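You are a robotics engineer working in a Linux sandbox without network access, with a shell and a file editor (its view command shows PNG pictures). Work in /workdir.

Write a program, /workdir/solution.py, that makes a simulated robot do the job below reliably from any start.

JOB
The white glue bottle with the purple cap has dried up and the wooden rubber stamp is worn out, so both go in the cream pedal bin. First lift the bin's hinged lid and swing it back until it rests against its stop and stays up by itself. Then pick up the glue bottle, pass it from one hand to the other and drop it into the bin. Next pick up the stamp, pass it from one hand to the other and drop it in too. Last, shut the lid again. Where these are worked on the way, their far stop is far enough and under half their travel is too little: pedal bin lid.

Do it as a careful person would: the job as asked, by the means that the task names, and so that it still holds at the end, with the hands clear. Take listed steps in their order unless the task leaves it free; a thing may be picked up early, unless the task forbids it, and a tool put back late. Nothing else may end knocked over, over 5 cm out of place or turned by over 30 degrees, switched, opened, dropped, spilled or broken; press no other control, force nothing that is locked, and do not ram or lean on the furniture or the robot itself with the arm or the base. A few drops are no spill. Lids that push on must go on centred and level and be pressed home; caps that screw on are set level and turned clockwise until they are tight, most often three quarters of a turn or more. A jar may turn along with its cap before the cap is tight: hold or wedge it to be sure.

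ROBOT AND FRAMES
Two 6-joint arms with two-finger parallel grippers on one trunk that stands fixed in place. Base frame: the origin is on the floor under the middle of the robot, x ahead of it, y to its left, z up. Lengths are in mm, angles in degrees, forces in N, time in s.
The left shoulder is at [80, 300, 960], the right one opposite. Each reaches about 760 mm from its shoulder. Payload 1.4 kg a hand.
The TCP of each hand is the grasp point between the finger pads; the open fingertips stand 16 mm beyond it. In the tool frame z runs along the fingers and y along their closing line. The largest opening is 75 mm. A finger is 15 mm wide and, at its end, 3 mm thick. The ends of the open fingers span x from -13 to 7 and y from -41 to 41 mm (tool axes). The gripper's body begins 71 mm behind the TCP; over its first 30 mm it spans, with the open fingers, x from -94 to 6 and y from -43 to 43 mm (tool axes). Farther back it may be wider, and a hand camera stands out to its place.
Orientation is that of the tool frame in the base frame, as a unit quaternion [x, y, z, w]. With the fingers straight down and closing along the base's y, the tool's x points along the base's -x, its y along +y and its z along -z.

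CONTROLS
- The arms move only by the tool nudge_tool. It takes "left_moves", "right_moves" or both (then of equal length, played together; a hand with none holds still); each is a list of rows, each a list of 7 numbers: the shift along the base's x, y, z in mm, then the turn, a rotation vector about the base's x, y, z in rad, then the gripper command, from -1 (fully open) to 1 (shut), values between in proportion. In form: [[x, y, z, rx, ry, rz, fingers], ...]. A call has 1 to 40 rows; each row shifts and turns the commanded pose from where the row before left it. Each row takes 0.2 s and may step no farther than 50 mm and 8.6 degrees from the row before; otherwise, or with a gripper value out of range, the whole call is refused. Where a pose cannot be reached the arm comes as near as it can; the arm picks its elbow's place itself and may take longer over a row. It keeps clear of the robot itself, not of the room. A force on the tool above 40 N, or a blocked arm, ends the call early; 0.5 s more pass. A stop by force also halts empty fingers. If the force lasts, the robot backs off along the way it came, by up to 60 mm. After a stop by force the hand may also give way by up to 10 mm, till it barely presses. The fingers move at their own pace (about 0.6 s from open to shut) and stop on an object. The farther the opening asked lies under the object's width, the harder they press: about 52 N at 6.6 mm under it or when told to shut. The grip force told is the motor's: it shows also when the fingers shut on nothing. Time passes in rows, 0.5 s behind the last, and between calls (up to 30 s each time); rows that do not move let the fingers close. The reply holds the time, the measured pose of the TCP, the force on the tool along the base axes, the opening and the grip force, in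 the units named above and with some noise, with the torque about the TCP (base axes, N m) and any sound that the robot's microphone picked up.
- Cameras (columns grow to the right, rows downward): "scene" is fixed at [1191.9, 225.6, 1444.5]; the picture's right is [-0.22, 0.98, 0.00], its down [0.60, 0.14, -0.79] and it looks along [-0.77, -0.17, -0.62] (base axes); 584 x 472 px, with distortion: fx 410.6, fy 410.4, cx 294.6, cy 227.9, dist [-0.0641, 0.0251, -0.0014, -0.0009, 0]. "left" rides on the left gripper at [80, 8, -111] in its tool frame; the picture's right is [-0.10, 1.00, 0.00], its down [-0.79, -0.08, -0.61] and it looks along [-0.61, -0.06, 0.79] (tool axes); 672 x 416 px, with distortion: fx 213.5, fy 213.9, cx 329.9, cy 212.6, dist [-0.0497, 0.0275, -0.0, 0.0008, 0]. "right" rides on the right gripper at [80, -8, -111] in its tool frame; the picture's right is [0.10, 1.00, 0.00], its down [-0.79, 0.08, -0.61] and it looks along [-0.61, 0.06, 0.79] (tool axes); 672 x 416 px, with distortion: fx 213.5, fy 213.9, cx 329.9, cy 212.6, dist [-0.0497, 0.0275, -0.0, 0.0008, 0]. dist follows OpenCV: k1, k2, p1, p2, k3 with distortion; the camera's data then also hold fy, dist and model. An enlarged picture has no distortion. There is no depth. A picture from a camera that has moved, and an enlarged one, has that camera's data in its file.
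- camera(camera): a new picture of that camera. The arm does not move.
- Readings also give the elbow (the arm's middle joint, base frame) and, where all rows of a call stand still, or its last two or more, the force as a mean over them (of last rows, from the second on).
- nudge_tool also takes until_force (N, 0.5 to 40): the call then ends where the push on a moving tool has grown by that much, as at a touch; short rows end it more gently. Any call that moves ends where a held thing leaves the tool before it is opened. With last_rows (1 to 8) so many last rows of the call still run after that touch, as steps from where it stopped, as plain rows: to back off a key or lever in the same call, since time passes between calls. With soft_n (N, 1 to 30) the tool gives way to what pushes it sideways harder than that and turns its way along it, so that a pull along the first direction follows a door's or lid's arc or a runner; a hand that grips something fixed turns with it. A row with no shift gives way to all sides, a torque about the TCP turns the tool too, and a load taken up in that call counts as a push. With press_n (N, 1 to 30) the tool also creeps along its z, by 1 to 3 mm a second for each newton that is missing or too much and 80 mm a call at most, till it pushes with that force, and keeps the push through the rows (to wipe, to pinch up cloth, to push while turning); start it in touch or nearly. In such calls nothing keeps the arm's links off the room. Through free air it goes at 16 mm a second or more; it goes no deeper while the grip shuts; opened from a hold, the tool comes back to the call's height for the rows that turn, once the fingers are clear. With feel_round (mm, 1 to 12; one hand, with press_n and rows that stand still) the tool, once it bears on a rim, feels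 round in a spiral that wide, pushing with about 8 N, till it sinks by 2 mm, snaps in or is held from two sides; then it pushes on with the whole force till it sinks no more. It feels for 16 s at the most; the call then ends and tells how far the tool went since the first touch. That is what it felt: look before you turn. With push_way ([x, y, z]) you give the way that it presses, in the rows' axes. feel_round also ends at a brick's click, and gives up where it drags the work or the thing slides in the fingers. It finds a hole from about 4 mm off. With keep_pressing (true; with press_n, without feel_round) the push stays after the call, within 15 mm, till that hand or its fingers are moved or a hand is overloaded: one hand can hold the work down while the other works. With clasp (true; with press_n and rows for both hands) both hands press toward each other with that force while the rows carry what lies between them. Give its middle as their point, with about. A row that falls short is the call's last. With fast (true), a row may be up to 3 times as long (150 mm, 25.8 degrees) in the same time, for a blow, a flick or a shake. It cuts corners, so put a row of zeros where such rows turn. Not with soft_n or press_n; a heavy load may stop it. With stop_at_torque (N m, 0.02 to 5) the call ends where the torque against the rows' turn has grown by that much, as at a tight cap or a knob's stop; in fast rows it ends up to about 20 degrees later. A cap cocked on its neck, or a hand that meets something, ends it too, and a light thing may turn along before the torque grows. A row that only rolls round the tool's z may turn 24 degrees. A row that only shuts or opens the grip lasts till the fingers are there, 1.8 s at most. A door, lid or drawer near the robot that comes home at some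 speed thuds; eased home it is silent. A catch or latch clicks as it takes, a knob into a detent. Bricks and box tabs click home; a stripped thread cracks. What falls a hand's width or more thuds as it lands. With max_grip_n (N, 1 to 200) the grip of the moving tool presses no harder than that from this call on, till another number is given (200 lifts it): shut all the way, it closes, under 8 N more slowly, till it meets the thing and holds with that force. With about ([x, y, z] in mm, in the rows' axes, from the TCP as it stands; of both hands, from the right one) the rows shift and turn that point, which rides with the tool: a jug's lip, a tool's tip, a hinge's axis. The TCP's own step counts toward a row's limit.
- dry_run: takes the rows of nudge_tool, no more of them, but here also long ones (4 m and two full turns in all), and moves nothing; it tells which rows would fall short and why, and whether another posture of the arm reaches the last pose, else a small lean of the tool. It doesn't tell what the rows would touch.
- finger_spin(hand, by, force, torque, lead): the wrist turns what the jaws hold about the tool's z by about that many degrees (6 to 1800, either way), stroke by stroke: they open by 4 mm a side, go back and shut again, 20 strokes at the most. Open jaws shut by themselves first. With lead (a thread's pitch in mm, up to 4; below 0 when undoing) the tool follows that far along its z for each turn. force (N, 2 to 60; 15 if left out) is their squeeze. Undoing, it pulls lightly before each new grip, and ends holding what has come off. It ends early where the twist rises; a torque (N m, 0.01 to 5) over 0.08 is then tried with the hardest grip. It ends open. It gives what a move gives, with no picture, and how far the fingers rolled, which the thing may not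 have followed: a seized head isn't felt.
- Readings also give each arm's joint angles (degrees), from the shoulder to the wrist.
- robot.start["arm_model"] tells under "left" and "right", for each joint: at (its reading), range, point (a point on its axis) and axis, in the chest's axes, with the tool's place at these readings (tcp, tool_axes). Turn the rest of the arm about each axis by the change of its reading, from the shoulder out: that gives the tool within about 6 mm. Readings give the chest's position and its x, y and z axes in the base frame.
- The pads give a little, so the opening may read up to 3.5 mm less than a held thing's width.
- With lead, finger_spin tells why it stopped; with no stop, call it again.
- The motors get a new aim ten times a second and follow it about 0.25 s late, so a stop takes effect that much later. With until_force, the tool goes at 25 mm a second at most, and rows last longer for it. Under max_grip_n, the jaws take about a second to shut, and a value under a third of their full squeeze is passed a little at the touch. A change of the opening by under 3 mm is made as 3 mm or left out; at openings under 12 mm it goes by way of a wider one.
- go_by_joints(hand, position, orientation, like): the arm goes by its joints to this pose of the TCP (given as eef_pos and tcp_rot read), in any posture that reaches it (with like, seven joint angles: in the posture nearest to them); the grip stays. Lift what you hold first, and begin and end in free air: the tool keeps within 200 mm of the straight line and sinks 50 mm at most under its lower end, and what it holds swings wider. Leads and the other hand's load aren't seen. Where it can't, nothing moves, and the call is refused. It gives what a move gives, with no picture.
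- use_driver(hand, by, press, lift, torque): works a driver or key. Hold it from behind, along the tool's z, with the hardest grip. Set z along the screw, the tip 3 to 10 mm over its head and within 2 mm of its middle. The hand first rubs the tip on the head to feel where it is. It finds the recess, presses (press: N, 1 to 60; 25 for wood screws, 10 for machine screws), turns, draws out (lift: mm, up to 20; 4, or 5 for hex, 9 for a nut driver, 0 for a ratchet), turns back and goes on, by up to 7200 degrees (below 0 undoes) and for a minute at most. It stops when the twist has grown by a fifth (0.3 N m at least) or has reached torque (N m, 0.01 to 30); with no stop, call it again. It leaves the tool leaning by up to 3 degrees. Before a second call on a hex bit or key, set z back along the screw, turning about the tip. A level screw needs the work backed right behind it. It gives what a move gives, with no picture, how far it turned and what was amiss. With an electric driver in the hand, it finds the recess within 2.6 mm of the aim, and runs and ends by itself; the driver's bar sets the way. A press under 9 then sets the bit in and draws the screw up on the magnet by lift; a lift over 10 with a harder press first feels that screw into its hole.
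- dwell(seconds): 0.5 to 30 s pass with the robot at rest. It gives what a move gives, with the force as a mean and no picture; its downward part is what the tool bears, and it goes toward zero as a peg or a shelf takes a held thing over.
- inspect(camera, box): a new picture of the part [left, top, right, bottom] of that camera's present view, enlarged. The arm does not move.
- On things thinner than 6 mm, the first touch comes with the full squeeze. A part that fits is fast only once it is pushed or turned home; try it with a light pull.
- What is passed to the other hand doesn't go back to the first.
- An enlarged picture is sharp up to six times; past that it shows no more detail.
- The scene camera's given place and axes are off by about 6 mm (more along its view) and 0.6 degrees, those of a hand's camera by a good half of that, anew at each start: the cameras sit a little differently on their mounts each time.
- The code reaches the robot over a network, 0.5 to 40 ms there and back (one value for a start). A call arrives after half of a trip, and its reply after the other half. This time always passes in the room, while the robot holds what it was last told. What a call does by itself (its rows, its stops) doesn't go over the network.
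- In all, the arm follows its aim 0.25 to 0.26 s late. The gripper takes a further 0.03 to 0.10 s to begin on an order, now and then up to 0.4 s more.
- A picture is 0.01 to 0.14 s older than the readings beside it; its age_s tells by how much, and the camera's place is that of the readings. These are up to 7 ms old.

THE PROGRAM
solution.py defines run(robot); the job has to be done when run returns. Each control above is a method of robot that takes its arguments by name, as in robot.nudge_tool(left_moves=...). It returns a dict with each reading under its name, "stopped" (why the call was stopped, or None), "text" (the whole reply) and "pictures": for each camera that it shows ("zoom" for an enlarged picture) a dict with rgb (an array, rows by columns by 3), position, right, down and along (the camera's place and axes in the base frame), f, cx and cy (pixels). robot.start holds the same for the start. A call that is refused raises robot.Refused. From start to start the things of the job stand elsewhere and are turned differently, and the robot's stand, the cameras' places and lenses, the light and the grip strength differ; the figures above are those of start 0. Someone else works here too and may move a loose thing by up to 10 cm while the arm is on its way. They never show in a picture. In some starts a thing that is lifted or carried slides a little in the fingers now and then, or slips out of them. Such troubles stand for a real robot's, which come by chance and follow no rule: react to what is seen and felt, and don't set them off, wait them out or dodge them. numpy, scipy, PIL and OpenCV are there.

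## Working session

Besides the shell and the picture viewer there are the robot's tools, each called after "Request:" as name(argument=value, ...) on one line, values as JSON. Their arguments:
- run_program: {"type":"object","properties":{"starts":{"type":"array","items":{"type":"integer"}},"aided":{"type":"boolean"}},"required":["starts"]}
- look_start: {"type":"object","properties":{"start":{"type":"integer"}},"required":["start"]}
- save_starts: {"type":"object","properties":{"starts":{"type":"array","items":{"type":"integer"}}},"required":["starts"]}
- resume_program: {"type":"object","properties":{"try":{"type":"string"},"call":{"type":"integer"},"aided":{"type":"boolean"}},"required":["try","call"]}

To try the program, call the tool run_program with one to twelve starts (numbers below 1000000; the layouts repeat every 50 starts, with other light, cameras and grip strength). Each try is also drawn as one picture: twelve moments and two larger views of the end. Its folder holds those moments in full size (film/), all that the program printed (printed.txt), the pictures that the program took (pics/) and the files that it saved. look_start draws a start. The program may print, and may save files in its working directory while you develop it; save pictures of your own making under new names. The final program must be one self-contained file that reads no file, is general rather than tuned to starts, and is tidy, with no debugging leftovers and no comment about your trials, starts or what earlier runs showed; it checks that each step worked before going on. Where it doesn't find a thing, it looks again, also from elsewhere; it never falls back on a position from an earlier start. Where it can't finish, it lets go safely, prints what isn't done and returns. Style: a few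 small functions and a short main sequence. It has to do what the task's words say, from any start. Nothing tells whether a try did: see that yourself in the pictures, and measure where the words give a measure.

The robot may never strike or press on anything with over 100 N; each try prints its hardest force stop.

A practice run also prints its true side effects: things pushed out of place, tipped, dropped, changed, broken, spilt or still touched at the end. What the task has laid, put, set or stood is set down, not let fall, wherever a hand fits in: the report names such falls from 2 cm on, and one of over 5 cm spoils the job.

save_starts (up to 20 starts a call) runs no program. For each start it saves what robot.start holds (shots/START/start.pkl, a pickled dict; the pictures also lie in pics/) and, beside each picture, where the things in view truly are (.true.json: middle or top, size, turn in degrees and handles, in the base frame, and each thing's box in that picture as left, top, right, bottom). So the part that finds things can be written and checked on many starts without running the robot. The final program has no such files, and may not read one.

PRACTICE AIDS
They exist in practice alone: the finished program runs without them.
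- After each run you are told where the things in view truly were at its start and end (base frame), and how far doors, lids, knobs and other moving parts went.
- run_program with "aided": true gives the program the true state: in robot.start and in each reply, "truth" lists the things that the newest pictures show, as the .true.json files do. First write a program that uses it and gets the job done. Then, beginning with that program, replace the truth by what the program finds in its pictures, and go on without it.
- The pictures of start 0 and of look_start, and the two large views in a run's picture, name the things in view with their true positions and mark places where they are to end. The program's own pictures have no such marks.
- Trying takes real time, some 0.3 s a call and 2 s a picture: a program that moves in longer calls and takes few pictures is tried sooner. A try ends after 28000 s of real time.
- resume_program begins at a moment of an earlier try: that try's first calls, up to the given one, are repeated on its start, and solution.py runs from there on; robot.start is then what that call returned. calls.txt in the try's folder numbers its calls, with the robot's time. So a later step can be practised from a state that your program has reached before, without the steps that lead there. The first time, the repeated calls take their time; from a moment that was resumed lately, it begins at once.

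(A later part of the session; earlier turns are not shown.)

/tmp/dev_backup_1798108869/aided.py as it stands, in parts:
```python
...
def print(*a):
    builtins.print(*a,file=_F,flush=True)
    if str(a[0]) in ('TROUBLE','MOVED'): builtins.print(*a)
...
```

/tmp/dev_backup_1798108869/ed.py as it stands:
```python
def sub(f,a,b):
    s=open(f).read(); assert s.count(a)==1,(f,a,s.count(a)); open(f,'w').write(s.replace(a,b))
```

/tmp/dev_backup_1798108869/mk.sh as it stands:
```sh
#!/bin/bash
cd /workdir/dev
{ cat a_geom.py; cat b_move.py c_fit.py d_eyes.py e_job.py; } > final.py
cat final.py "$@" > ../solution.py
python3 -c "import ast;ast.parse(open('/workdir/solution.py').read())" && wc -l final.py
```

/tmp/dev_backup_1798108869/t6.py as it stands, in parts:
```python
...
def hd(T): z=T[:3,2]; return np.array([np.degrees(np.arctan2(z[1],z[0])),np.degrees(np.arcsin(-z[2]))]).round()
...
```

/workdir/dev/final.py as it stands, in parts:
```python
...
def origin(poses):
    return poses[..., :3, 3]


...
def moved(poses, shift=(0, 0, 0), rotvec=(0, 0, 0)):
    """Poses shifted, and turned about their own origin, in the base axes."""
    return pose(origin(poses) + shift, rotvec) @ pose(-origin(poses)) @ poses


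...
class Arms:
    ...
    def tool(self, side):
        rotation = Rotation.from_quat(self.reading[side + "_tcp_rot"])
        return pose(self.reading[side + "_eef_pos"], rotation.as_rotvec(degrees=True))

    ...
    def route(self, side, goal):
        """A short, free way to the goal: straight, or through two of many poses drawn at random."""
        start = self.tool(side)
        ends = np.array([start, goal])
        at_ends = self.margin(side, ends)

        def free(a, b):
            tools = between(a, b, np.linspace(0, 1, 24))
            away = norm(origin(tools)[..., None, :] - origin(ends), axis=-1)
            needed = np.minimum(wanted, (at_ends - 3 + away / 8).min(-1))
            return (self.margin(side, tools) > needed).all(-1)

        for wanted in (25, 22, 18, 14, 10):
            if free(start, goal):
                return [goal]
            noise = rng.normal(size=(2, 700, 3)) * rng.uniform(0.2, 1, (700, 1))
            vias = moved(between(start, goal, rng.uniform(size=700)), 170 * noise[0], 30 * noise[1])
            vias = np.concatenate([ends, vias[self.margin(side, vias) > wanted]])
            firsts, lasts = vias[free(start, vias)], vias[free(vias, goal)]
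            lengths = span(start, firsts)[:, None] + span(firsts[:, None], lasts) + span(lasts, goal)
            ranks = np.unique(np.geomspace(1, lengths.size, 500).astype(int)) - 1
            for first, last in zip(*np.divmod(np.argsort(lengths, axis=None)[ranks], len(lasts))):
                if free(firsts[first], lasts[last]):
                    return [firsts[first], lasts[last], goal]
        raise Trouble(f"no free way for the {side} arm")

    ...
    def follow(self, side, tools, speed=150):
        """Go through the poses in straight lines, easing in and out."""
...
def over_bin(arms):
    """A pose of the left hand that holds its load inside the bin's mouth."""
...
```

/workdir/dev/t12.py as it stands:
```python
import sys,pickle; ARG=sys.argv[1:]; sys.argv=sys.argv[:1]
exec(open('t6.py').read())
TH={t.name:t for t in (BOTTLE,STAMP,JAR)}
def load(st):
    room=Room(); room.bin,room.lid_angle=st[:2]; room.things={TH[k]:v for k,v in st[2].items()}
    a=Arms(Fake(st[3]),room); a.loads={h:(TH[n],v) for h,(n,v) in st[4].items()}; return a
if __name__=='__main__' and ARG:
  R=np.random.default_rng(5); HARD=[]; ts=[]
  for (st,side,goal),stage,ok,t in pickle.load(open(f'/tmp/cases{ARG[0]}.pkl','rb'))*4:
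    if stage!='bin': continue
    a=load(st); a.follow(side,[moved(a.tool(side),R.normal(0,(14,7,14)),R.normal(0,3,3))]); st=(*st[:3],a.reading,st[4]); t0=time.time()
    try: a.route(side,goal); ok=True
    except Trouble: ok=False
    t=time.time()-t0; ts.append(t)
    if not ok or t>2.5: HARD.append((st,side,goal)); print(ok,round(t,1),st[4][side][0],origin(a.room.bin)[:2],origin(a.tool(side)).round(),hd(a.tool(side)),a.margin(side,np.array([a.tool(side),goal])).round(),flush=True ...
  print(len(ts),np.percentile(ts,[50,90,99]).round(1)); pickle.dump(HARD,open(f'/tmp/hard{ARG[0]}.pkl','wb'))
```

```bash
cd /workdir/dev && cat > t14.py <<'EOF'
import sys,pickle; A=sys.argv[1:]; sys.argv=sys.argv[:1]
exec(open('t12.py').read())
st,side,goal=pickle.load(open('/workdir/runs/018_start29/routes.pkl','rb'))[2]
a=load(st); print(origin(a.room.bin).round(),origin(a.tool(side)).round(),hd(a.tool(side)),a.tool(side)[:3,0].round(2),origin(goal).round(),hd(goal),goal[:3,0].round(2))
R=np.random.default_rng(int(A[0])); rng=np.random.default_rng(int(A[0])); out=[]; HARD=[]
for k in range(50):
    a=load(st); a.follow(side,[moved(a.tool(side),R.normal(0,10,3),R.normal(0,3,3))]); goal=moved(over_bin(a),135*Z); t0=time.time()
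    try: w=a.route(side,goal); out.append('%.1f'%(time.time()-t0))
    except Trouble: out.append('FAIL')
    if time.time()-t0>2: HARD.append(((*st[:3],a.reading,st[4]),side,goal))
print(*out); print(origin(np.array(w)).round()); pickle.dump(HARD,open(f'/tmp/hard{A[0]}.pkl','wb'))
EOF
export OMP_NUM_THREADS=1; (python3 t14.py 1 > /tmp/a.txt & python3 t14.py 2 > /tmp/b.txt; wait); cat /tmp/a.txt /tmp/b.txt; for r in 017 018; do ls ../runs/${r}_start29/pics/*_left.json | sed -n 6p | xargs cat | tr -d ' \n' | cut -c1-130; echo; done
```

```text
[481. 221. 789.] [ 455. -196.  808.] [-62.  28.] [ 0.1  0.5 -0.8] [463. 236. 901.] [-61.  66.] [-0.4  0.8 -0.4]
0.6 0.6 0.6 0.5 0.6 0.5 0.6 1.2 0.5 0.5 0.5 0.5 1.2 0.6 0.6 0.6 2.0 1.6 0.6 2.1 0.8 0.7 0.8 0.8 1.6 0.8 0.8 2.1 0.8 0.8 0.6 0.6 1.5 0.9 2.0 0.8 0.9 0.8 0.7 1.4 0.6 0.7 0.6 0.6 1.2 1.1 0.6 0.7 0.7 1.2
[[258.  -5. 979.]
 [331. 208. 922.]
 [467. 242. 899.]]
[481. 221. 789.] [ 455. -196.  808.] [-62.  28.] [ 0.1  0.5 -0.8] [463. 236. 901.] [-61.  66.] [-0.4  0.8 -0.4]
0.6 1.8 1.4 1.2 0.6 1.2 2.0 1.4 0.6 0.6 1.5 0.6 0.6 0.6 0.8 0.7 0.7 1.7 1.7 0.6 1.7 0.8 0.8 1.9 0.8 0.8 0.7 1.7 0.6 0.8 1.6 0.7 0.6 0.9 0.9 0.9 1.7 1.5 0.8 1.4 0.8 0.8 2.7 2.2 0.6 0.6 0.8 0.6 1.2 0.6
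[[ 390. -134. 1113.]
 [ 312.  188. 1036.]
 [ 464.  238.  901.]]
{"position":[376.3,20.1,836.8],"right":[0.6661,0.4974,0.5557],"down":[-0.4695,-0.2994,0.8306],"along":[0.5795,-0.8143,0.0341],"f":

{"position":[402.6,-25.8,825.2],"right":[0.8849,0.2998,0.3564],"down":[-0.3951,0.0783,0.9153],"along":[0.2466,-0.9507,0.1877],"f":
```

```bash
cd /workdir/dev && python3 - <<'EOF'
from ed import sub
sub('b_move.py','for wanted in (25, 22, 18, 14, 10):','for wanted in np.linspace(25, 10, 12):')
EOF
./mk.sh && cmp final.py ../solution.py && diff final_v1.py final.py; grep -n '#' ../solution.py | grep -v -- '-----' | cut -c1-130; sed -n '/def look_in_hand/,$p' ../solution.py
```

```text
1079 final.py
341c341
<         for wanted in (25, 22, 18, 14, 10):
---
>         for wanted in np.linspace(25, 10, 12):
18:WIDE = 75.0                         # the largest opening of a hand
145:    parts: list                     # (colour, solid); the first colour is the one to search for
146:    balls: np.ndarray               # balls (x, y, z, radius) that cover it
147:    rests: np.ndarray               # the poses in which it rests on a level top at height 0
148:    head: float                     # height of its round head, which the first hand takes
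150:    foot: float = 0                 # height at which the second hand takes it by its flat sides
152:    skew: float = 0                 # how far from square to its axis the fingers may close on the head
180:# The bin's frame has its origin in the middle of the rim and y toward the lid's tab.
181:# The lid's frame has its origin on the hinge.
189:TOP = 715                                           # height of the chest's top
190:TOP_AREA = np.array([(-160, -785), (265, -165)])    # two of its corners, from the bin
226:LONGEST_REACH = 500                 # of upper arm and forearm, short of the stretched elbow
306:        self.loads = {}             # side: (thing, its pose in the tool frame)
425:LIFT = 45                           # how far a thing is lifted straight off the chest
554:# Tones are the logarithms of red, green and blue; these weights bring out a hue in them.
722:FINGERTIPS = np.array([(5.8, -39.4, 15), (5.8, 39.4, 15)])      # of the open hand, in the tool frame
724:# Scores of a fit: enough where a thing is expected, enough in a search, enough to end the search.
    def look_in_hand(self, side):
        """See how the load sits in the fingers. Returns how far it has slid or swung there."""
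        (thing, in_hand), tool = self.arms.loads[side], self.arms.tool(side)
        seen, swung = tool, tool @ turn(Y, np.arange(-90, 91, 7.5))
        with suppress(Trouble):
            seen = self.eyes.sight(side, placed(in_hand, thing.parts), swung, thing.name, enough=0.5)
        self.arms.loads[side] = thing, inv(tool) @ seen @ in_hand
        return span(tool, seen)

    def offer(self, thing):
        """Hold the thing out to the left hand. Returns that hand's grasp."""
        for _ in range(3):
            goal, grasp = meeting(self.arms)
            self.arms.go("right", goal)
            if self.look_in_hand("right") < 40:
                return grasp
        raise Trouble(f"the {thing.name} keeps swinging in the fingers")

    def pass_over(self, thing):
        """The left hand takes the thing by its foot; only then does the right hand let go."""
        arms = self.arms
        grasp = self.offer(thing)
        goal = arms.tool("right") @ arms.loads["right"][1] @ grasp
        arms.grip("left", WIDE)
        arms.go("left", back(goal, 80))
        self.close_in("left", placed(inv(grasp), thing.parts), goal, 55, thing.name, doubt=1.5)
        if abs(arms.grip("left", 0) - thing.foot_width) > 7:
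            raise Trouble(f"the left hand missed the {thing.name}")
        arms.loads["left"] = thing, inv(grasp)
        arms.grip("right", 60)
        self.passed.append(thing)
        self.withdraw("right")

    def drop_in_bin(self, thing):
        """The thing is in the bin once the fingers are felt first full, then empty over its mouth."""
        arms = self.arms
        goal, load = over_bin(arms), arms.loads["left"]
        arms.go("left", moved(goal, 135 * Z))
        seen = self.eyes.sight("left", placed(inv(goal) @ self.room.bin, BIN_PARTS), [goal], "open bin")
        goal = moved(goal, change(goal, seen)[0] * (1, 1, 0))
        try:
            arms.follow("left", [moved(goal, 110 * Z), goal], speed=100)
            arms.grip("left", WIDE)
            if arms.grip("left", 0) > 6:
                arms.loads["left"] = load
                raise Trouble(f"the {thing.name} is caught in the fingers")
        finally:
            if not arms.loads:
                self.on_top.remove(thing)
        arms.follow("left", [moved(goal, 135 * Z)])

    def look_in_bin(self, thing):
        """A thing that slipped from the left hand and is not on the chest may be in the bin."""
        self.arms.go("left", peep(self.arms))
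        if not self.eyes.sees_in_bin("left", thing):
            raise Trouble(f"the {thing.name} is neither on the chest nor in the bin")
        self.on_top.remove(thing)

    def fetch(self, thing):
        """Look for a thing and pick it up: with the right hand unless that has passed it on."""
        side = "left" if thing in self.passed else "right"
        self.look_round()
        self.arms.go(OTHER[side], REST[OTHER[side]])
        if thing in self.room.things:
            self.pick_up(side, thing)
        elif thing in self.passed:
            self.look_in_bin(thing)
        else:
            raise Trouble(f"the {thing.name} is not on the chest")

    def throw_away(self, thing):
        if self.room.lid_angle == 0:
            self.set_down()
            self.swing_lid(LID_STOP)
        if thing in self.on_top and not self.arms.loads:
            self.fetch(thing)
        if "right" in self.arms.loads:
            self.pass_over(thing)
        if "left" in self.arms.loads:
            self.drop_in_bin(thing)
        self.arms.go("left", REST["left"])


def run(robot):
    job = Job(robot)
    steps = [("find the bin", job.get_ready),
             ("open the lid", job.swing_lid, LID_STOP),
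             ("throw the glue bottle away", job.throw_away, BOTTLE),
             ("throw the stamp away", job.throw_away, STAMP),
             ("shut the lid", job.swing_lid, 0)]
    while steps and job.attempt(*steps[0][1:]):
        steps.pop(0)
    if steps:
        print("Not done: " + ", ".join(step[0] for step in steps) + ".")
    else:
        print("The glue bottle and the stamp are in the bin and its lid is shut.")
```

Request:
run_program(starts=[32,33,34,35,36,37,38,39,40,41,42,43])

```text
start 32: the program ran to its end; ended at 253 s after 147 calls; force stops 0; side effects: none; picture: runs/019_start32/film.png
truly, at the start (base frame, mm): pedal bin lid middle [540.0, 271.0, 803.0], turned to -0.0 degrees (shut 0.0, open 94.0); glue bottle middle [472.0, -93.0, 802.0], turned -21.0 degrees; rubber stamp middle [510.0, -261.0, 754.0], turned 156.0 degrees; top chest drawer middle [531.0, -219.0, 608.0], slid to 0.0 (shut 0.0, open 290.0); glue jar lid middle [670.0, -160.0, 767.0], turned -90.0 degrees; glue jar middle [670.0, -160.0, 742.0], turned -90.0 degrees; pedal bin middle [540.0, 270.0, 612.0], turned 180.0 degrees; pedal middle [540.0, 420.0, 479.0], turned to -0.0 degrees (shut 0.0, open 6.0); second chest drawer middle [531.0, -219.0, 465.0], slid to 0.0 (shut 0.0, open 290.0)
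truly, at the end (base frame, mm): pedal bin lid middle [540.0, 270.0, 803.0], turned to -0.0 degrees (shut 0.0, open 94.0); glue jar lid middle [670.0, -160.0, 767.0], turned -90.0 degrees
truly, parts that move: pedal bin lid turns from 0 (shut) to 94 (open) degrees: -0 at the start, -0 to 94 on the way, -0 at the end; top chest drawer slides from 0 (shut) to 290 (open) mm: 0 at the start, 0 to 0 on the way, 0 at the end; pedal turns from 0 (shut) to 6 (open) degrees: -0 at the start, -0 to -0 on the way, -0 at the end; second chest drawer slides from 0 (shut) to 290 (open) mm: 0 at the start, 0 to 0 on the way, 0 at the end
The glue bottle and the stamp are in the bin and its lid is shut.

start 33: the program ran to its end; ended at 265 s after 151 calls; force stops 0; side effects: none; picture: runs/019_start33/film.png
truly, at the start (base frame, mm): pedal bin lid middle [490.0, 271.0, 803.0], turned to -0.0 degrees (shut 0.0, open 94.0); glue bottle middle [474.0, -73.0, 802.0], turned -38.0 degrees; rubber stamp middle [534.0, -320.0, 754.0], turned 165.0 degrees; glue jar lid middle [620.0, -160.0, 767.0], turned -90.0 degrees; top chest drawer middle [481.0, -219.0, 608.0], slid to 0.0 (shut 0.0, open 290.0); glue jar middle [620.0, -160.0, 742.0], turned -90.0 degrees; pedal bin middle [490.0, 270.0, 612.0], turned 180.0 degrees; pedal middle [490.0, 420.0, 479.0], turned to -0.0 degrees (shut 0.0, open 6.0); second chest drawer middle [481.0, -219.0, 465.0], slid to 0.0 (shut 0.0, open 290.0)
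truly, at the end (base frame, mm): pedal bin lid middle [492.0, 272.0, 803.0], turned to -0.0 degrees (shut 0.0, open 94.0); glue jar lid middle [620.0, -160.0, 767.0], turned -90.0 degrees; glue jar middle [620.0, -160.0, 742.0], turned -90.0 degrees
truly, parts that move: pedal bin lid turns from 0 (shut) to 94 (open) degrees: -0 at the start, -0 to 94 on the way, -0 at the end; top chest drawer slides from 0 (shut) to 290 (open) mm: 0 at the start, 0 to 0 on the way, 0 at the end; pedal turns from 0 (shut) to 6 (open) degrees: -0 at the start, -0 to -0 on the way, -0 at the end; second chest drawer slides from 0 (shut) to 290 (open) mm: 0 at the start, 0 to 0 on the way, 0 at the end
The glue bottle and the stamp are in the bin and its lid is shut.

start 34: the program ran to its end; ended at 280 s after 164 calls; force stops 0; side effects: none; picture: runs/019_start34/film.png
truly, at the start (base frame, mm): pedal bin lid middle [490.0, 221.0, 803.0], turned to -0.0 degrees (shut 0.0, open 94.0); glue bottle middle [411.0, -116.0, 802.0], turned -53.0 degrees; rubber stamp middle [549.0, -297.0, 754.0], turned 22.0 degrees; glue jar lid middle [620.0, -210.0, 767.0], turned -90.0 degrees; glue jar middle [620.0, -210.0, 742.0], turned -90.0 degrees; top chest drawer middle [481.0, -269.0, 608.0], slid to 0.0 (shut 0.0, open 290.0); pedal bin middle [490.0, 220.0, 612.0], turned 180.0 degrees; pedal middle [490.0, 370.0, 479.0], turned to -0.0 degrees (shut 0.0, open 6.0); second chest drawer middle [481.0, -269.0, 465.0], slid to 0.0 (shut 0.0, open 290.0)
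truly, at the end (base frame, mm): pedal bin lid middle [494.0, 223.0, 803.0], turned to -0.0 degrees (shut 0.0, open 94.0); glue jar lid middle [620.0, -210.0, 767.0], turned -90.0 degrees; glue jar middle [620.0, -210.0, 742.0], turned -90.0 degrees
truly, parts that move: pedal bin lid turns from 0 (shut) to 94 (open) degrees: -0 at the start, -0 to 94 on the way, -0 at the end; top chest drawer slides from 0 (shut) to 290 (open) mm: 0 at the start, 0 to 0 on the way, 0 at the end; pedal turns from 0 (shut) to 6 (open) degrees: -0 at the start, -0 to -0 on the way, -0 at the end; second chest drawer slides from 0 (shut) to 290 (open) mm: 0 at the start, 0 to 0 on the way, 0 at the end
The glue bottle and the stamp are in the bin and its lid is shut.

start 35: the program ran to its end; ended at 268 s after 156 calls; force stops 0; side effects: none; picture: runs/019_start35/film.png
truly, at the start (base frame, mm): pedal bin lid middle [540.0, 221.0, 803.0], turned to -0.0 degrees (shut 0.0, open 94.0); glue bottle middle [402.0, -114.0, 802.0], turned 25.0 degrees; rubber stamp middle [561.0, -367.0, 754.0], turned -83.0 degrees; glue jar lid middle [670.0, -210.0, 767.0], turned -90.0 degrees; top chest drawer middle [531.0, -269.0, 608.0], slid to 0.0 (shut 0.0, open 290.0); glue jar middle [670.0, -210.0, 742.0], turned -90.0 degrees; pedal bin middle [540.0, 220.0, 612.0], turned 180.0 degrees; pedal middle [540.0, 370.0, 479.0], turned to -0.0 degrees (shut 0.0, open 6.0); second chest drawer middle [531.0, -269.0, 465.0], slid to 0.0 (shut 0.0, open 290.0)
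truly, at the end (base frame, mm): pedal bin lid middle [540.0, 221.0, 803.0], turned to -0.0 degrees (shut 0.0, open 94.0); glue jar lid middle [670.0, -210.0, 767.0], turned -90.0 degrees; glue jar middle [670.0, -210.0, 742.0], turned -90.0 degrees
truly, parts that move: pedal bin lid turns from 0 (shut) to 94 (open) degrees: -0 at the start, -0 to 94 on the way, -0 at the end; top chest drawer slides from 0 (shut) to 290 (open) mm: 0 at the start, 0 to 0 on the way, 0 at the end; pedal turns from 0 (shut) to 6 (open) degrees: -0 at the start, -0 to -0 on the way, -0 at the end; second chest drawer slides from 0 (shut) to 290 (open) mm: 0 at the start, 0 to 0 on the way, 0 at the end
The glue bottle and the stamp are in the bin and its lid is shut.

start 36: the program ran to its end; ended at 273 s after 159 calls; force stops 0; side effects: none; picture: runs/019_start36/film.png
truly, at the start (base frame, mm): pedal bin lid middle [590.0, 271.0, 803.0], turned to -0.0 degrees (shut 0.0, open 94.0); glue bottle middle [492.0, -74.0, 802.0], turned -52.0 degrees; rubber stamp middle [462.0, -243.0, 754.0], turned 8.0 degrees; top chest drawer middle [581.0, -219.0, 608.0], slid to 0.0 (shut 0.0, open 290.0); glue jar lid middle [720.0, -160.0, 767.0], turned -90.0 degrees; glue jar middle [720.0, -160.0, 742.0], turned -90.0 degrees; pedal bin middle [590.0, 270.0, 612.0], turned 180.0 degrees
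truly, at the end (base frame, mm): pedal bin lid middle [590.0, 270.0, 803.0], turned to -0.0 degrees (shut 0.0, open 94.0)
truly, parts that move: pedal bin lid turns from 0 (shut) to 94 (open) degrees: -0 at the start, -0 to 94 on the way, -0 at the end; top chest drawer slides from 0 (shut) to 290 (open) mm: 0 at the start, 0 to 0 on the way, 0 at the end; pedal turns from 0 (shut) to 6 (open) degrees: -0 at the start, -0 to -0 on the way, -0 at the end; second chest drawer slides from 0 (shut) to 290 (open) mm: 0 at the start, 0 to 0 on the way, 0 at the end
The glue bottle and the stamp are in the bin and its lid is shut.

start 37: the program ran to its end; ended at 276 s after 160 calls; force stops 0; side effects: none; picture: runs/019_start37/film.png
truly, at the start (base frame, mm): pedal bin lid middle [590.0, 271.0, 803.0], turned to -0.0 degrees (shut 0.0, open 94.0); glue bottle middle [598.0, -79.0, 802.0], turned 173.0 degrees; rubber stamp middle [532.0, -354.0, 754.0], turned 24.0 degrees; top chest drawer middle [581.0, -219.0, 608.0], slid to 0.0 (shut 0.0, open 290.0); glue jar lid middle [720.0, -160.0, 767.0], turned -90.0 degrees; glue jar middle [720.0, -160.0, 742.0], turned -90.0 degrees; pedal bin middle [590.0, 270.0, 612.0], turned 180.0 degrees
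truly, at the end (base frame, mm): pedal bin lid middle [588.0, 267.0, 803.0], turned to -0.0 degrees (shut 0.0, open 94.0)
truly, parts that move: pedal bin lid turns from 0 (shut) to 94 (open) degrees: -0 at the start, -0 to 94 on the way, -0 at the end; top chest drawer slides from 0 (shut) to 290 (open) mm: 0 at the start, 0 to 0 on the way, 0 at the end; pedal turns from 0 (shut) to 6 (open) degrees: -0 at the start, -0 to -0 on the way, -0 at the end; second chest drawer slides from 0 (shut) to 290 (open) mm: 0 at the start, 0 to 0 on the way, 0 at the end
The glue bottle and the stamp are in the bin and its lid is shut.

start 38: the program ran to its end; ended at 261 s after 152 calls; force stops 0; side effects: none; picture: runs/019_start38/film.png
truly, at the start (base frame, mm): pedal bin lid middle [540.0, 271.0, 803.0], turned to -0.0 degrees (shut 0.0, open 94.0); glue bottle middle [413.0, -116.0, 802.0], turned 57.0 degrees; rubber stamp middle [577.0, -289.0, 754.0], turned -145.0 degrees; top chest drawer middle [531.0, -219.0, 608.0], slid to 0.0 (shut 0.0, open 290.0); glue jar lid middle [670.0, -160.0, 767.0], turned -90.0 degrees; glue jar middle [670.0, -160.0, 742.0], turned -90.0 degrees; pedal bin middle [540.0, 270.0, 612.0], turned 180.0 degrees; second chest drawer middle [531.0, -219.0, 465.0], slid to 0.0 (shut 0.0, open 290.0); pedal middle [540.0, 420.0, 479.0], turned to -0.0 degrees (shut 0.0, open 6.0)
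truly, at the end (base frame, mm): pedal bin lid middle [538.0, 270.0, 803.0], turned to -0.0 degrees (shut 0.0, open 94.0); glue jar lid middle [670.0, -160.0, 767.0], turned -90.0 degrees
truly, parts that move: pedal bin lid turns from 0 (shut) to 94 (open) degrees: -0 at the start, -0 to 94 on the way, -0 at the end; top chest drawer slides from 0 (shut) to 290 (open) mm: 0 at the start, 0 to 0 on the way, 0 at the end; second chest drawer slides from 0 (shut) to 290 (open) mm: 0 at the start, 0 to 0 on the way, 0 at the end; pedal turns from 0 (shut) to 6 (open) degrees: -0 at the start, -0 to -0 on the way, -0 at the end
The glue bottle and the stamp are in the bin and its lid is shut.

start 39: the program ran to its end; ended at 270 s after 163 calls; force stops 0; side effects: none; picture: runs/019_start39/film.png
truly, at the start (base frame, mm): pedal bin lid middle [590.0, 271.0, 803.0], turned to -0.0 degrees (shut 0.0, open 94.0); glue bottle middle [526.0, -80.0, 802.0], turned -52.0 degrees; rubber stamp middle [487.0, -251.0, 754.0], turned 17.0 degrees; top chest drawer middle [581.0, -219.0, 608.0], slid to 0.0 (shut 0.0, open 290.0); glue jar lid middle [720.0, -160.0, 767.0], turned -90.0 degrees; glue jar middle [720.0, -160.0, 742.0], turned -90.0 degrees; pedal bin middle [590.0, 270.0, 612.0], turned 180.0 degrees
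truly, at the end (base frame, mm): pedal bin lid middle [589.0, 270.0, 803.0], turned to -0.0 degrees (shut 0.0, open 94.0)
truly, parts that move: pedal bin lid turns from 0 (shut) to 94 (open) degrees: -0 at the start, -0 to 94 on the way, -0 at the end; top chest drawer slides from 0 (shut) to 290 (open) mm: 0 at the start, 0 to 0 on the way, 0 at the end; pedal turns from 0 (shut) to 6 (open) degrees: -0 at the start, -0 to -0 on the way, -0 at the end; second chest drawer slides from 0 (shut) to 290 (open) mm: 0 at the start, 0 to 0 on the way, 0 at the end
The glue bottle and the stamp are in the bin and its lid is shut.

start 40: the program ran to its end; ended at 258 s after 150 calls; force stops 0; side effects: none; picture: runs/019_start40/film.png
truly, at the start (base frame, mm): pedal bin lid middle [590.0, 171.0, 803.0], turned to -0.0 degrees (shut 0.0, open 94.0); glue bottle middle [580.0, -218.0, 802.0], turned 173.0 degrees; rubber stamp middle [671.0, -369.0, 754.0], turned 140.0 degrees; top chest drawer middle [581.0, -319.0, 608.0], slid to 0.0 (shut 0.0, open 290.0); glue jar lid middle [720.0, -260.0, 767.0], turned -90.0 degrees; glue jar middle [720.0, -260.0, 742.0], turned -90.0 degrees; pedal bin middle [590.0, 170.0, 612.0], turned 180.0 degrees
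truly, at the end (base frame, mm): pedal bin lid middle [591.0, 171.0, 803.0], turned to -0.0 degrees (shut 0.0, open 94.0)
truly, parts that move: pedal bin lid turns from 0 (shut) to 94 (open) degrees: -0 at the start, -0 to 94 on the way, -0 at the end; top chest drawer slides from 0 (shut) to 290 (open) mm: 0 at the start, 0 to 0 on the way, 0 at the end; pedal turns from 0 (shut) to 6 (open) degrees: -0 at the start, -0 to -0 on the way, -0 at the end; second chest drawer slides from 0 (shut) to 290 (open) mm: 0 at the start, 0 to 0 on the way, 0 at the end
The glue bottle and the stamp are in the bin and its lid is shut.

start 41: the program ran to its end; ended at 266 s after 145 calls; force stops 0; side effects: none; picture: runs/019_start41/film.png
truly, at the start (base frame, mm): pedal bin lid middle [540.0, 221.0, 803.0], turned to -0.0 degrees (shut 0.0, open 94.0); glue bottle middle [431.0, -143.0, 802.0], turned -174.0 degrees; rubber stamp middle [434.0, -394.0, 754.0], turned -52.0 degrees; top chest drawer middle [531.0, -269.0, 608.0], slid to 0.0 (shut 0.0, open 290.0); glue jar lid middle [670.0, -210.0, 767.0], turned -90.0 degrees; glue jar middle [670.0, -210.0, 742.0], turned -90.0 degrees; pedal bin middle [540.0, 220.0, 612.0], turned 180.0 degrees; pedal middle [540.0, 370.0, 479.0], turned to -0.0 degrees (shut 0.0, open 6.0); second chest drawer middle [531.0, -269.0, 465.0], slid to 0.0 (shut 0.0, open 290.0)
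truly, at the end (base frame, mm): pedal bin lid middle [540.0, 220.0, 803.0], turned to -0.0 degrees (shut 0.0, open 94.0); glue jar lid middle [670.0, -210.0, 767.0], turned -90.0 degrees
truly, parts that move: pedal bin lid turns from 0 (shut) to 94 (open) degrees: -0 at the start, -0 to 94 on the way, -0 at the end; top chest drawer slides from 0 (shut) to 290 (open) mm: 0 at the start, 0 to 0 on the way, 0 at the end; pedal turns from 0 (shut) to 6 (open) degrees: -0 at the start, -0 to -0 on the way, -0 at the end; second chest drawer slides from 0 (shut) to 290 (open) mm: 0 at the start, 0 to 0 on the way, 0 at the end
The glue bottle and the stamp are in the bin and its lid is shut.

start 42: the program ran to its end; ended at 321 s after 192 calls; force stops 0; side effects: none; picture: runs/019_start42/film.png
truly, at the start (base frame, mm): pedal bin lid middle [540.0, 271.0, 803.0], turned to -0.0 degrees (shut 0.0, open 94.0); glue bottle middle [569.0, -135.0, 802.0], turned -17.0 degrees; rubber stamp middle [579.0, -206.0, 754.0], turned -176.0 degrees; top chest drawer middle [531.0, -219.0, 608.0], slid to 0.0 (shut 0.0, open 290.0); glue jar lid middle [670.0, -160.0, 767.0], turned -90.0 degrees; glue jar middle [670.0, -160.0, 742.0], turned -90.0 degrees; pedal bin middle [540.0, 270.0, 612.0], turned 180.0 degrees; pedal middle [540.0, 420.0, 479.0], turned to -0.0 degrees (shut 0.0, open 6.0); second chest drawer middle [531.0, -219.0, 465.0], slid to 0.0 (shut 0.0, open 290.0)
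truly, at the end (base frame, mm): pedal bin lid middle [540.0, 266.0, 803.0], turned to -0.0 degrees (shut 0.0, open 94.0); glue jar lid middle [670.0, -160.0, 767.0], turned -90.0 degrees
truly, parts that move: pedal bin lid turns from 0 (shut) to 94 (open) degrees: -0 at the start, -0 to 94 on the way, -0 at the end; top chest drawer slides from 0 (shut) to 290 (open) mm: 0 at the start, 0 to 0 on the way, 0 at the end; pedal turns from 0 (shut) to 6 (open) degrees: -0 at the start, -0 to -0 on the way, -0 at the end; second chest drawer slides from 0 (shut) to 290 (open) mm: 0 at the start, 0 to 0 on the way, 0 at the end
Trouble: the glue bottle slipped out of the right hand.
The glue bottle and the stamp are in the bin and its lid is shut.

start 43: the program ran to its end; ended at 284 s after 164 calls; force stops 0; side effects: none; picture: runs/019_start43/film.png
truly, at the start (base frame, mm): pedal bin lid middle [590.0, 221.0, 803.0], turned to -0.0 degrees (shut 0.0, open 94.0); glue bottle middle [552.0, -74.0, 802.0], turned -93.0 degrees; rubber stamp middle [520.0, -233.0, 754.0], turned 111.0 degrees; top chest drawer middle [581.0, -269.0, 608.0], slid to 0.0 (shut 0.0, open 290.0); glue jar lid middle [720.0, -210.0, 767.0], turned -90.0 degrees; glue jar middle [720.0, -210.0, 742.0], turned -90.0 degrees; pedal bin middle [590.0, 220.0, 612.0], turned 180.0 degrees
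truly, at the end (base frame, mm): pedal bin lid middle [590.0, 219.0, 803.0], turned to -0.0 degrees (shut 0.0, open 94.0)
truly, parts that move: pedal bin lid turns from 0 (shut) to 94 (open) degrees: -0 at the start, -0 to 94 on the way, -0 at the end; top chest drawer slides from 0 (shut) to 290 (open) mm: 0 at the start, 0 to 0 on the way, 0 at the end; pedal turns from 0 (shut) to 6 (open) degrees: -0 at the start, -0 to -0 on the way, -0 at the end; second chest drawer slides from 0 (shut) to 290 (open) mm: 0 at the start, 0 to 0 on the way, 0 at the end
The glue bottle and the stamp are in the bin and its lid is shut.
```

Request:
run_program(starts=[44,45,46,47,48,49])

```text
start 44: the program ran to its end; ended at 249 s after 149 calls; force stops 0; side effects: none; picture: runs/020_start44/film.png
truly, at the start (base frame, mm): pedal bin lid middle [590.0, 221.0, 803.0], turned to -0.0 degrees (shut 0.0, open 94.0); glue bottle middle [469.0, -60.0, 802.0], turned 56.0 degrees; rubber stamp middle [547.0, -218.0, 754.0], turned -62.0 degrees; top chest drawer middle [581.0, -269.0, 608.0], slid to 0.0 (shut 0.0, open 290.0); glue jar lid middle [720.0, -210.0, 767.0], turned -90.0 degrees; glue jar middle [720.0, -210.0, 742.0], turned -90.0 degrees; pedal bin middle [590.0, 220.0, 612.0], turned 180.0 degrees
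truly, at the end (base frame, mm): pedal bin lid middle [592.0, 224.0, 803.0], turned to -0.0 degrees (shut 0.0, open 94.0)
truly, parts that move: pedal bin lid turns from 0 (shut) to 94 (open) degrees: -0 at the start, -0 to 94 on the way, -0 at the end; top chest drawer slides from 0 (shut) to 290 (open) mm: 0 at the start, 0 to 0 on the way, 0 at the end; pedal turns from 0 (shut) to 6 (open) degrees: -0 at the start, -0 to -0 on the way, -0 at the end; second chest drawer slides from 0 (shut) to 290 (open) mm: 0 at the start, 0 to 0 on the way, 0 at the end
The glue bottle and the stamp are in the bin and its lid is shut.

start 45: the program ran to its end; ended at 262 s after 161 calls; force stops 0; side effects: none; picture: runs/020_start45/film.png
truly, at the start (base frame, mm): pedal bin lid middle [540.0, 221.0, 803.0], turned to -0.0 degrees (shut 0.0, open 94.0); glue bottle middle [600.0, -126.0, 802.0], turned -45.0 degrees; rubber stamp middle [426.0, -182.0, 754.0], turned -93.0 degrees; glue jar lid middle [670.0, -210.0, 767.0], turned -90.0 degrees; top chest drawer middle [531.0, -269.0, 608.0], slid to 0.0 (shut 0.0, open 290.0); glue jar middle [670.0, -210.0, 742.0], turned -90.0 degrees; pedal bin middle [540.0, 220.0, 612.0], turned 180.0 degrees; pedal middle [540.0, 370.0, 479.0], turned to -0.0 degrees (shut 0.0, open 6.0); second chest drawer middle [531.0, -269.0, 465.0], slid to 0.0 (shut 0.0, open 290.0)
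truly, at the end (base frame, mm): pedal bin lid middle [540.0, 220.0, 803.0], turned to -0.0 degrees (shut 0.0, open 94.0); glue jar lid middle [670.0, -210.0, 767.0], turned -90.0 degrees; glue jar middle [670.0, -210.0, 742.0], turned -90.0 degrees
truly, parts that move: pedal bin lid turns from 0 (shut) to 94 (open) degrees: -0 at the start, -0 to 94 on the way, -0 at the end; top chest drawer slides from 0 (shut) to 290 (open) mm: 0 at the start, 0 to 0 on the way, 0 at the end; pedal turns from 0 (shut) to 6 (open) degrees: -0 at the start, -0 to -0 on the way, -0 at the end; second chest drawer slides from 0 (shut) to 290 (open) mm: 0 at the start, 0 to 0 on the way, 0 at the end
The glue bottle and the stamp are in the bin and its lid is shut.

start 46: the program ran to its end; ended at 279 s after 171 calls; force stops 0; side effects: none; picture: runs/020_start46/film.png
truly, at the start (base frame, mm): pedal bin lid middle [490.0, 171.0, 803.0], turned to -0.0 degrees (shut 0.0, open 94.0); glue bottle middle [531.0, -94.0, 802.0], turned 6.0 degrees; rubber stamp middle [358.0, -284.0, 754.0], turned -29.0 degrees; glue jar lid middle [620.0, -260.0, 767.0], turned -90.0 degrees; glue jar middle [620.0, -260.0, 742.0], turned -90.0 degrees; top chest drawer middle [481.0, -319.0, 608.0], slid to 0.0 (shut 0.0, open 290.0); pedal bin middle [490.0, 170.0, 612.0], turned 180.0 degrees; pedal middle [490.0, 320.0, 479.0], turned to -0.0 degrees (shut 0.0, open 6.0); second chest drawer middle [481.0, -319.0, 465.0], slid to 0.0 (shut 0.0, open 290.0)
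truly, at the end (base frame, mm): pedal bin lid middle [487.0, 167.0, 803.0], turned to -0.0 degrees (shut 0.0, open 94.0); glue jar lid middle [620.0, -260.0, 767.0], turned -90.0 degrees; glue jar middle [620.0, -260.0, 742.0], turned -90.0 degrees
truly, parts that move: pedal bin lid turns from 0 (shut) to 94 (open) degrees: -0 at the start, -0 to 94 on the way, -0 at the end; top chest drawer slides from 0 (shut) to 290 (open) mm: 0 at the start, 0 to 0 on the way, 0 at the end; pedal turns from 0 (shut) to 6 (open) degrees: -0 at the start, -0 to -0 on the way, -0 at the end; second chest drawer slides from 0 (shut) to 290 (open) mm: 0 at the start, 0 to 0 on the way, 0 at the end
The glue bottle and the stamp are in the bin and its lid is shut.

start 47: the program ran to its end; ended at 253 s after 148 calls; force stops 0; side effects: none; picture: runs/020_start47/film.png
truly, at the start (base frame, mm): pedal bin lid middle [540.0, 221.0, 803.0], turned to -0.0 degrees (shut 0.0, open 94.0); glue bottle middle [502.0, -6.0, 802.0], turned 94.0 degrees; rubber stamp middle [546.0, -293.0, 754.0], turned 48.0 degrees; top chest drawer middle [531.0, -269.0, 608.0], slid to 0.0 (shut 0.0, open 290.0); glue jar lid middle [670.0, -210.0, 767.0], turned -90.0 degrees; glue jar middle [670.0, -210.0, 742.0], turned -90.0 degrees; pedal bin middle [540.0, 220.0, 612.0], turned 180.0 degrees; pedal middle [540.0, 370.0, 479.0], turned to -0.0 degrees (shut 0.0, open 6.0); second chest drawer middle [531.0, -269.0, 465.0], slid to 0.0 (shut 0.0, open 290.0)
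truly, at the end (base frame, mm): pedal bin lid middle [541.0, 222.0, 803.0], turned to -0.0 degrees (shut 0.0, open 94.0); glue jar lid middle [670.0, -210.0, 767.0], turned -90.0 degrees; glue jar middle [670.0, -210.0, 742.0], turned -90.0 degrees
truly, parts that move: pedal bin lid turns from 0 (shut) to 94 (open) degrees: -0 at the start, -0 to 94 on the way, -0 at the end; top chest drawer slides from 0 (shut) to 290 (open) mm: 0 at the start, 0 to 0 on the way, 0 at the end; pedal turns from 0 (shut) to 6 (open) degrees: -0 at the start, -0 to -0 on the way, -0 at the end; second chest drawer slides from 0 (shut) to 290 (open) mm: 0 at the start, 0 to 0 on the way, 0 at the end
The glue bottle and the stamp are in the bin and its lid is shut.

start 48: the program ran to its end; ended at 258 s after 159 calls; force stops 0; side effects: none; picture: runs/020_start48/film.png
truly, at the start (base frame, mm): pedal bin lid middle [490.0, 171.0, 803.0], turned to -0.0 degrees (shut 0.0, open 94.0); glue bottle middle [384.0, -103.0, 802.0], turned 128.0 degrees; rubber stamp middle [363.0, -407.0, 754.0], turned -147.0 degrees; glue jar lid middle [620.0, -260.0, 767.0], turned -90.0 degrees; glue jar middle [620.0, -260.0, 742.0], turned -90.0 degrees; top chest drawer middle [481.0, -319.0, 608.0], slid to 0.0 (shut 0.0, open 290.0); pedal bin middle [490.0, 170.0, 612.0], turned 180.0 degrees; pedal middle [490.0, 320.0, 479.0], turned to -0.0 degrees (shut 0.0, open 6.0); second chest drawer middle [481.0, -319.0, 465.0], slid to 0.0 (shut 0.0, open 290.0)
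truly, at the end (base frame, mm): pedal bin lid middle [490.0, 172.0, 803.0], turned to -0.0 degrees (shut 0.0, open 94.0); glue jar lid middle [620.0, -260.0, 767.0], turned -90.0 degrees; glue jar middle [620.0, -260.0, 742.0], turned -90.0 degrees
truly, parts that move: pedal bin lid turns from 0 (shut) to 94 (open) degrees: -0 at the start, -0 to 94 on the way, -0 at the end; top chest drawer slides from 0 (shut) to 290 (open) mm: 0 at the start, 0 to 0 on the way, 0 at the end; pedal turns from 0 (shut) to 6 (open) degrees: -0 at the start, -0 to -0 on the way, -0 at the end; second chest drawer slides from 0 (shut) to 290 (open) mm: 0 at the start, 0 to 0 on the way, 0 at the end
The glue bottle and the stamp are in the bin and its lid is shut.

start 49: the program ran to its end; ended at 266 s after 160 calls; force stops 0; side effects: none; picture: runs/020_start49/film.png
truly, at the start (base frame, mm): pedal bin lid middle [540.0, 221.0, 803.0], turned to -0.0 degrees (shut 0.0, open 94.0); glue bottle middle [465.0, -130.0, 802.0], turned -175.0 degrees; rubber stamp middle [406.0, -253.0, 754.0], turned -179.0 degrees; top chest drawer middle [531.0, -269.0, 608.0], slid to 0.0 (shut 0.0, open 290.0); glue jar lid middle [670.0, -210.0, 767.0], turned -90.0 degrees; glue jar middle [670.0, -210.0, 742.0], turned -90.0 degrees; pedal bin middle [540.0, 220.0, 612.0], turned 180.0 degrees; pedal middle [540.0, 370.0, 479.0], turned to -0.0 degrees (shut 0.0, open 6.0); second chest drawer middle [531.0, -269.0, 465.0], slid to 0.0 (shut 0.0, open 290.0)
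truly, at the end (base frame, mm): pedal bin lid middle [541.0, 221.0, 803.0], turned to -0.0 degrees (shut 0.0, open 94.0); glue jar lid middle [670.0, -210.0, 767.0], turned -90.0 degrees
truly, parts that move: pedal bin lid turns from 0 (shut) to 94 (open) degrees: -0 at the start, -0 to 94 on the way, -0 at the end; top chest drawer slides from 0 (shut) to 290 (open) mm: 0 at the start, 0 to 0 on the way, 0 at the end; pedal turns from 0 (shut) to 6 (open) degrees: -0 at the start, -0 to -0 on the way, -0 at the end; second chest drawer slides from 0 (shut) to 290 (open) mm: 0 at the start, 0 to 0 on the way, 0 at the end
The glue bottle and the stamp are in the bin and its lid is shut.
```

View /workdir/runs/019_start42/film.png

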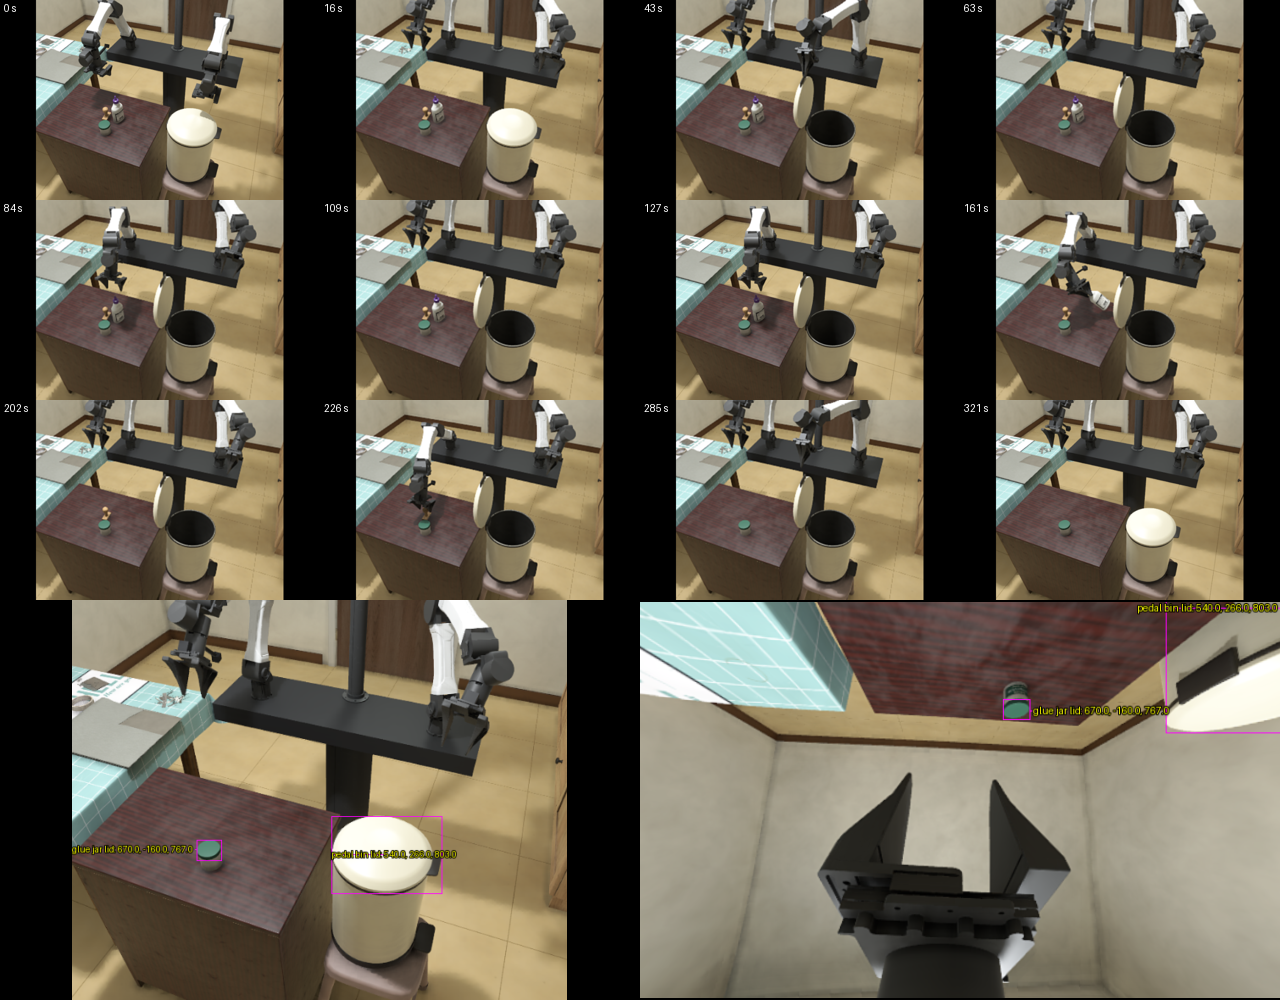

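```bash
cd /workdir/dev && cmp final.py /workdir/solution.py && echo same && cat sheet.py && ls /workdir | head -50
```

```text
same
import sys,glob,cv2,numpy as np
T=[]
for d in sorted(glob.glob('/workdir/runs/'+sys.argv[1])):
    L=sorted(glob.glob(d+'/pics/*_left.png')); F=[L[6],L[-3],sorted(glob.glob(d+'/film/*.png'))[-1]]
    im=np.hstack([cv2.resize(cv2.imread(f),(176,130),interpolation=cv2.INTER_AREA) for f in F]); cv2.putText(im,d.split('start')[1]+f' ({len(L)})',(2,14),0,.5,(0,255,255),2); T.append(im)
while len(T)%3: T.append(T[0]*0)
cv2.imwrite('/workdir/view/a.png',np.vstack([np.hstack(T[k:k+3]) for k in range(0,len(T),3)]))
dev
pics
runs
shots
solution.py
start0
view
```

```bash
cd /workdir/dev && ls /workdir/runs | tail -20 && python3 sheet.py '019*' && cp /workdir/view/a.png /workdir/view/s19.png && python3 sheet.py '020*' && cp /workdir/view/a.png /workdir/view/s20.png
```

```text
018_start73
018_start79
019_start32
019_start33
019_start34
019_start35
019_start36
019_start37
019_start38
019_start39
019_start40
019_start41
019_start42
019_start43
020_start44
020_start45
020_start46
020_start47
020_start48
020_start49
```

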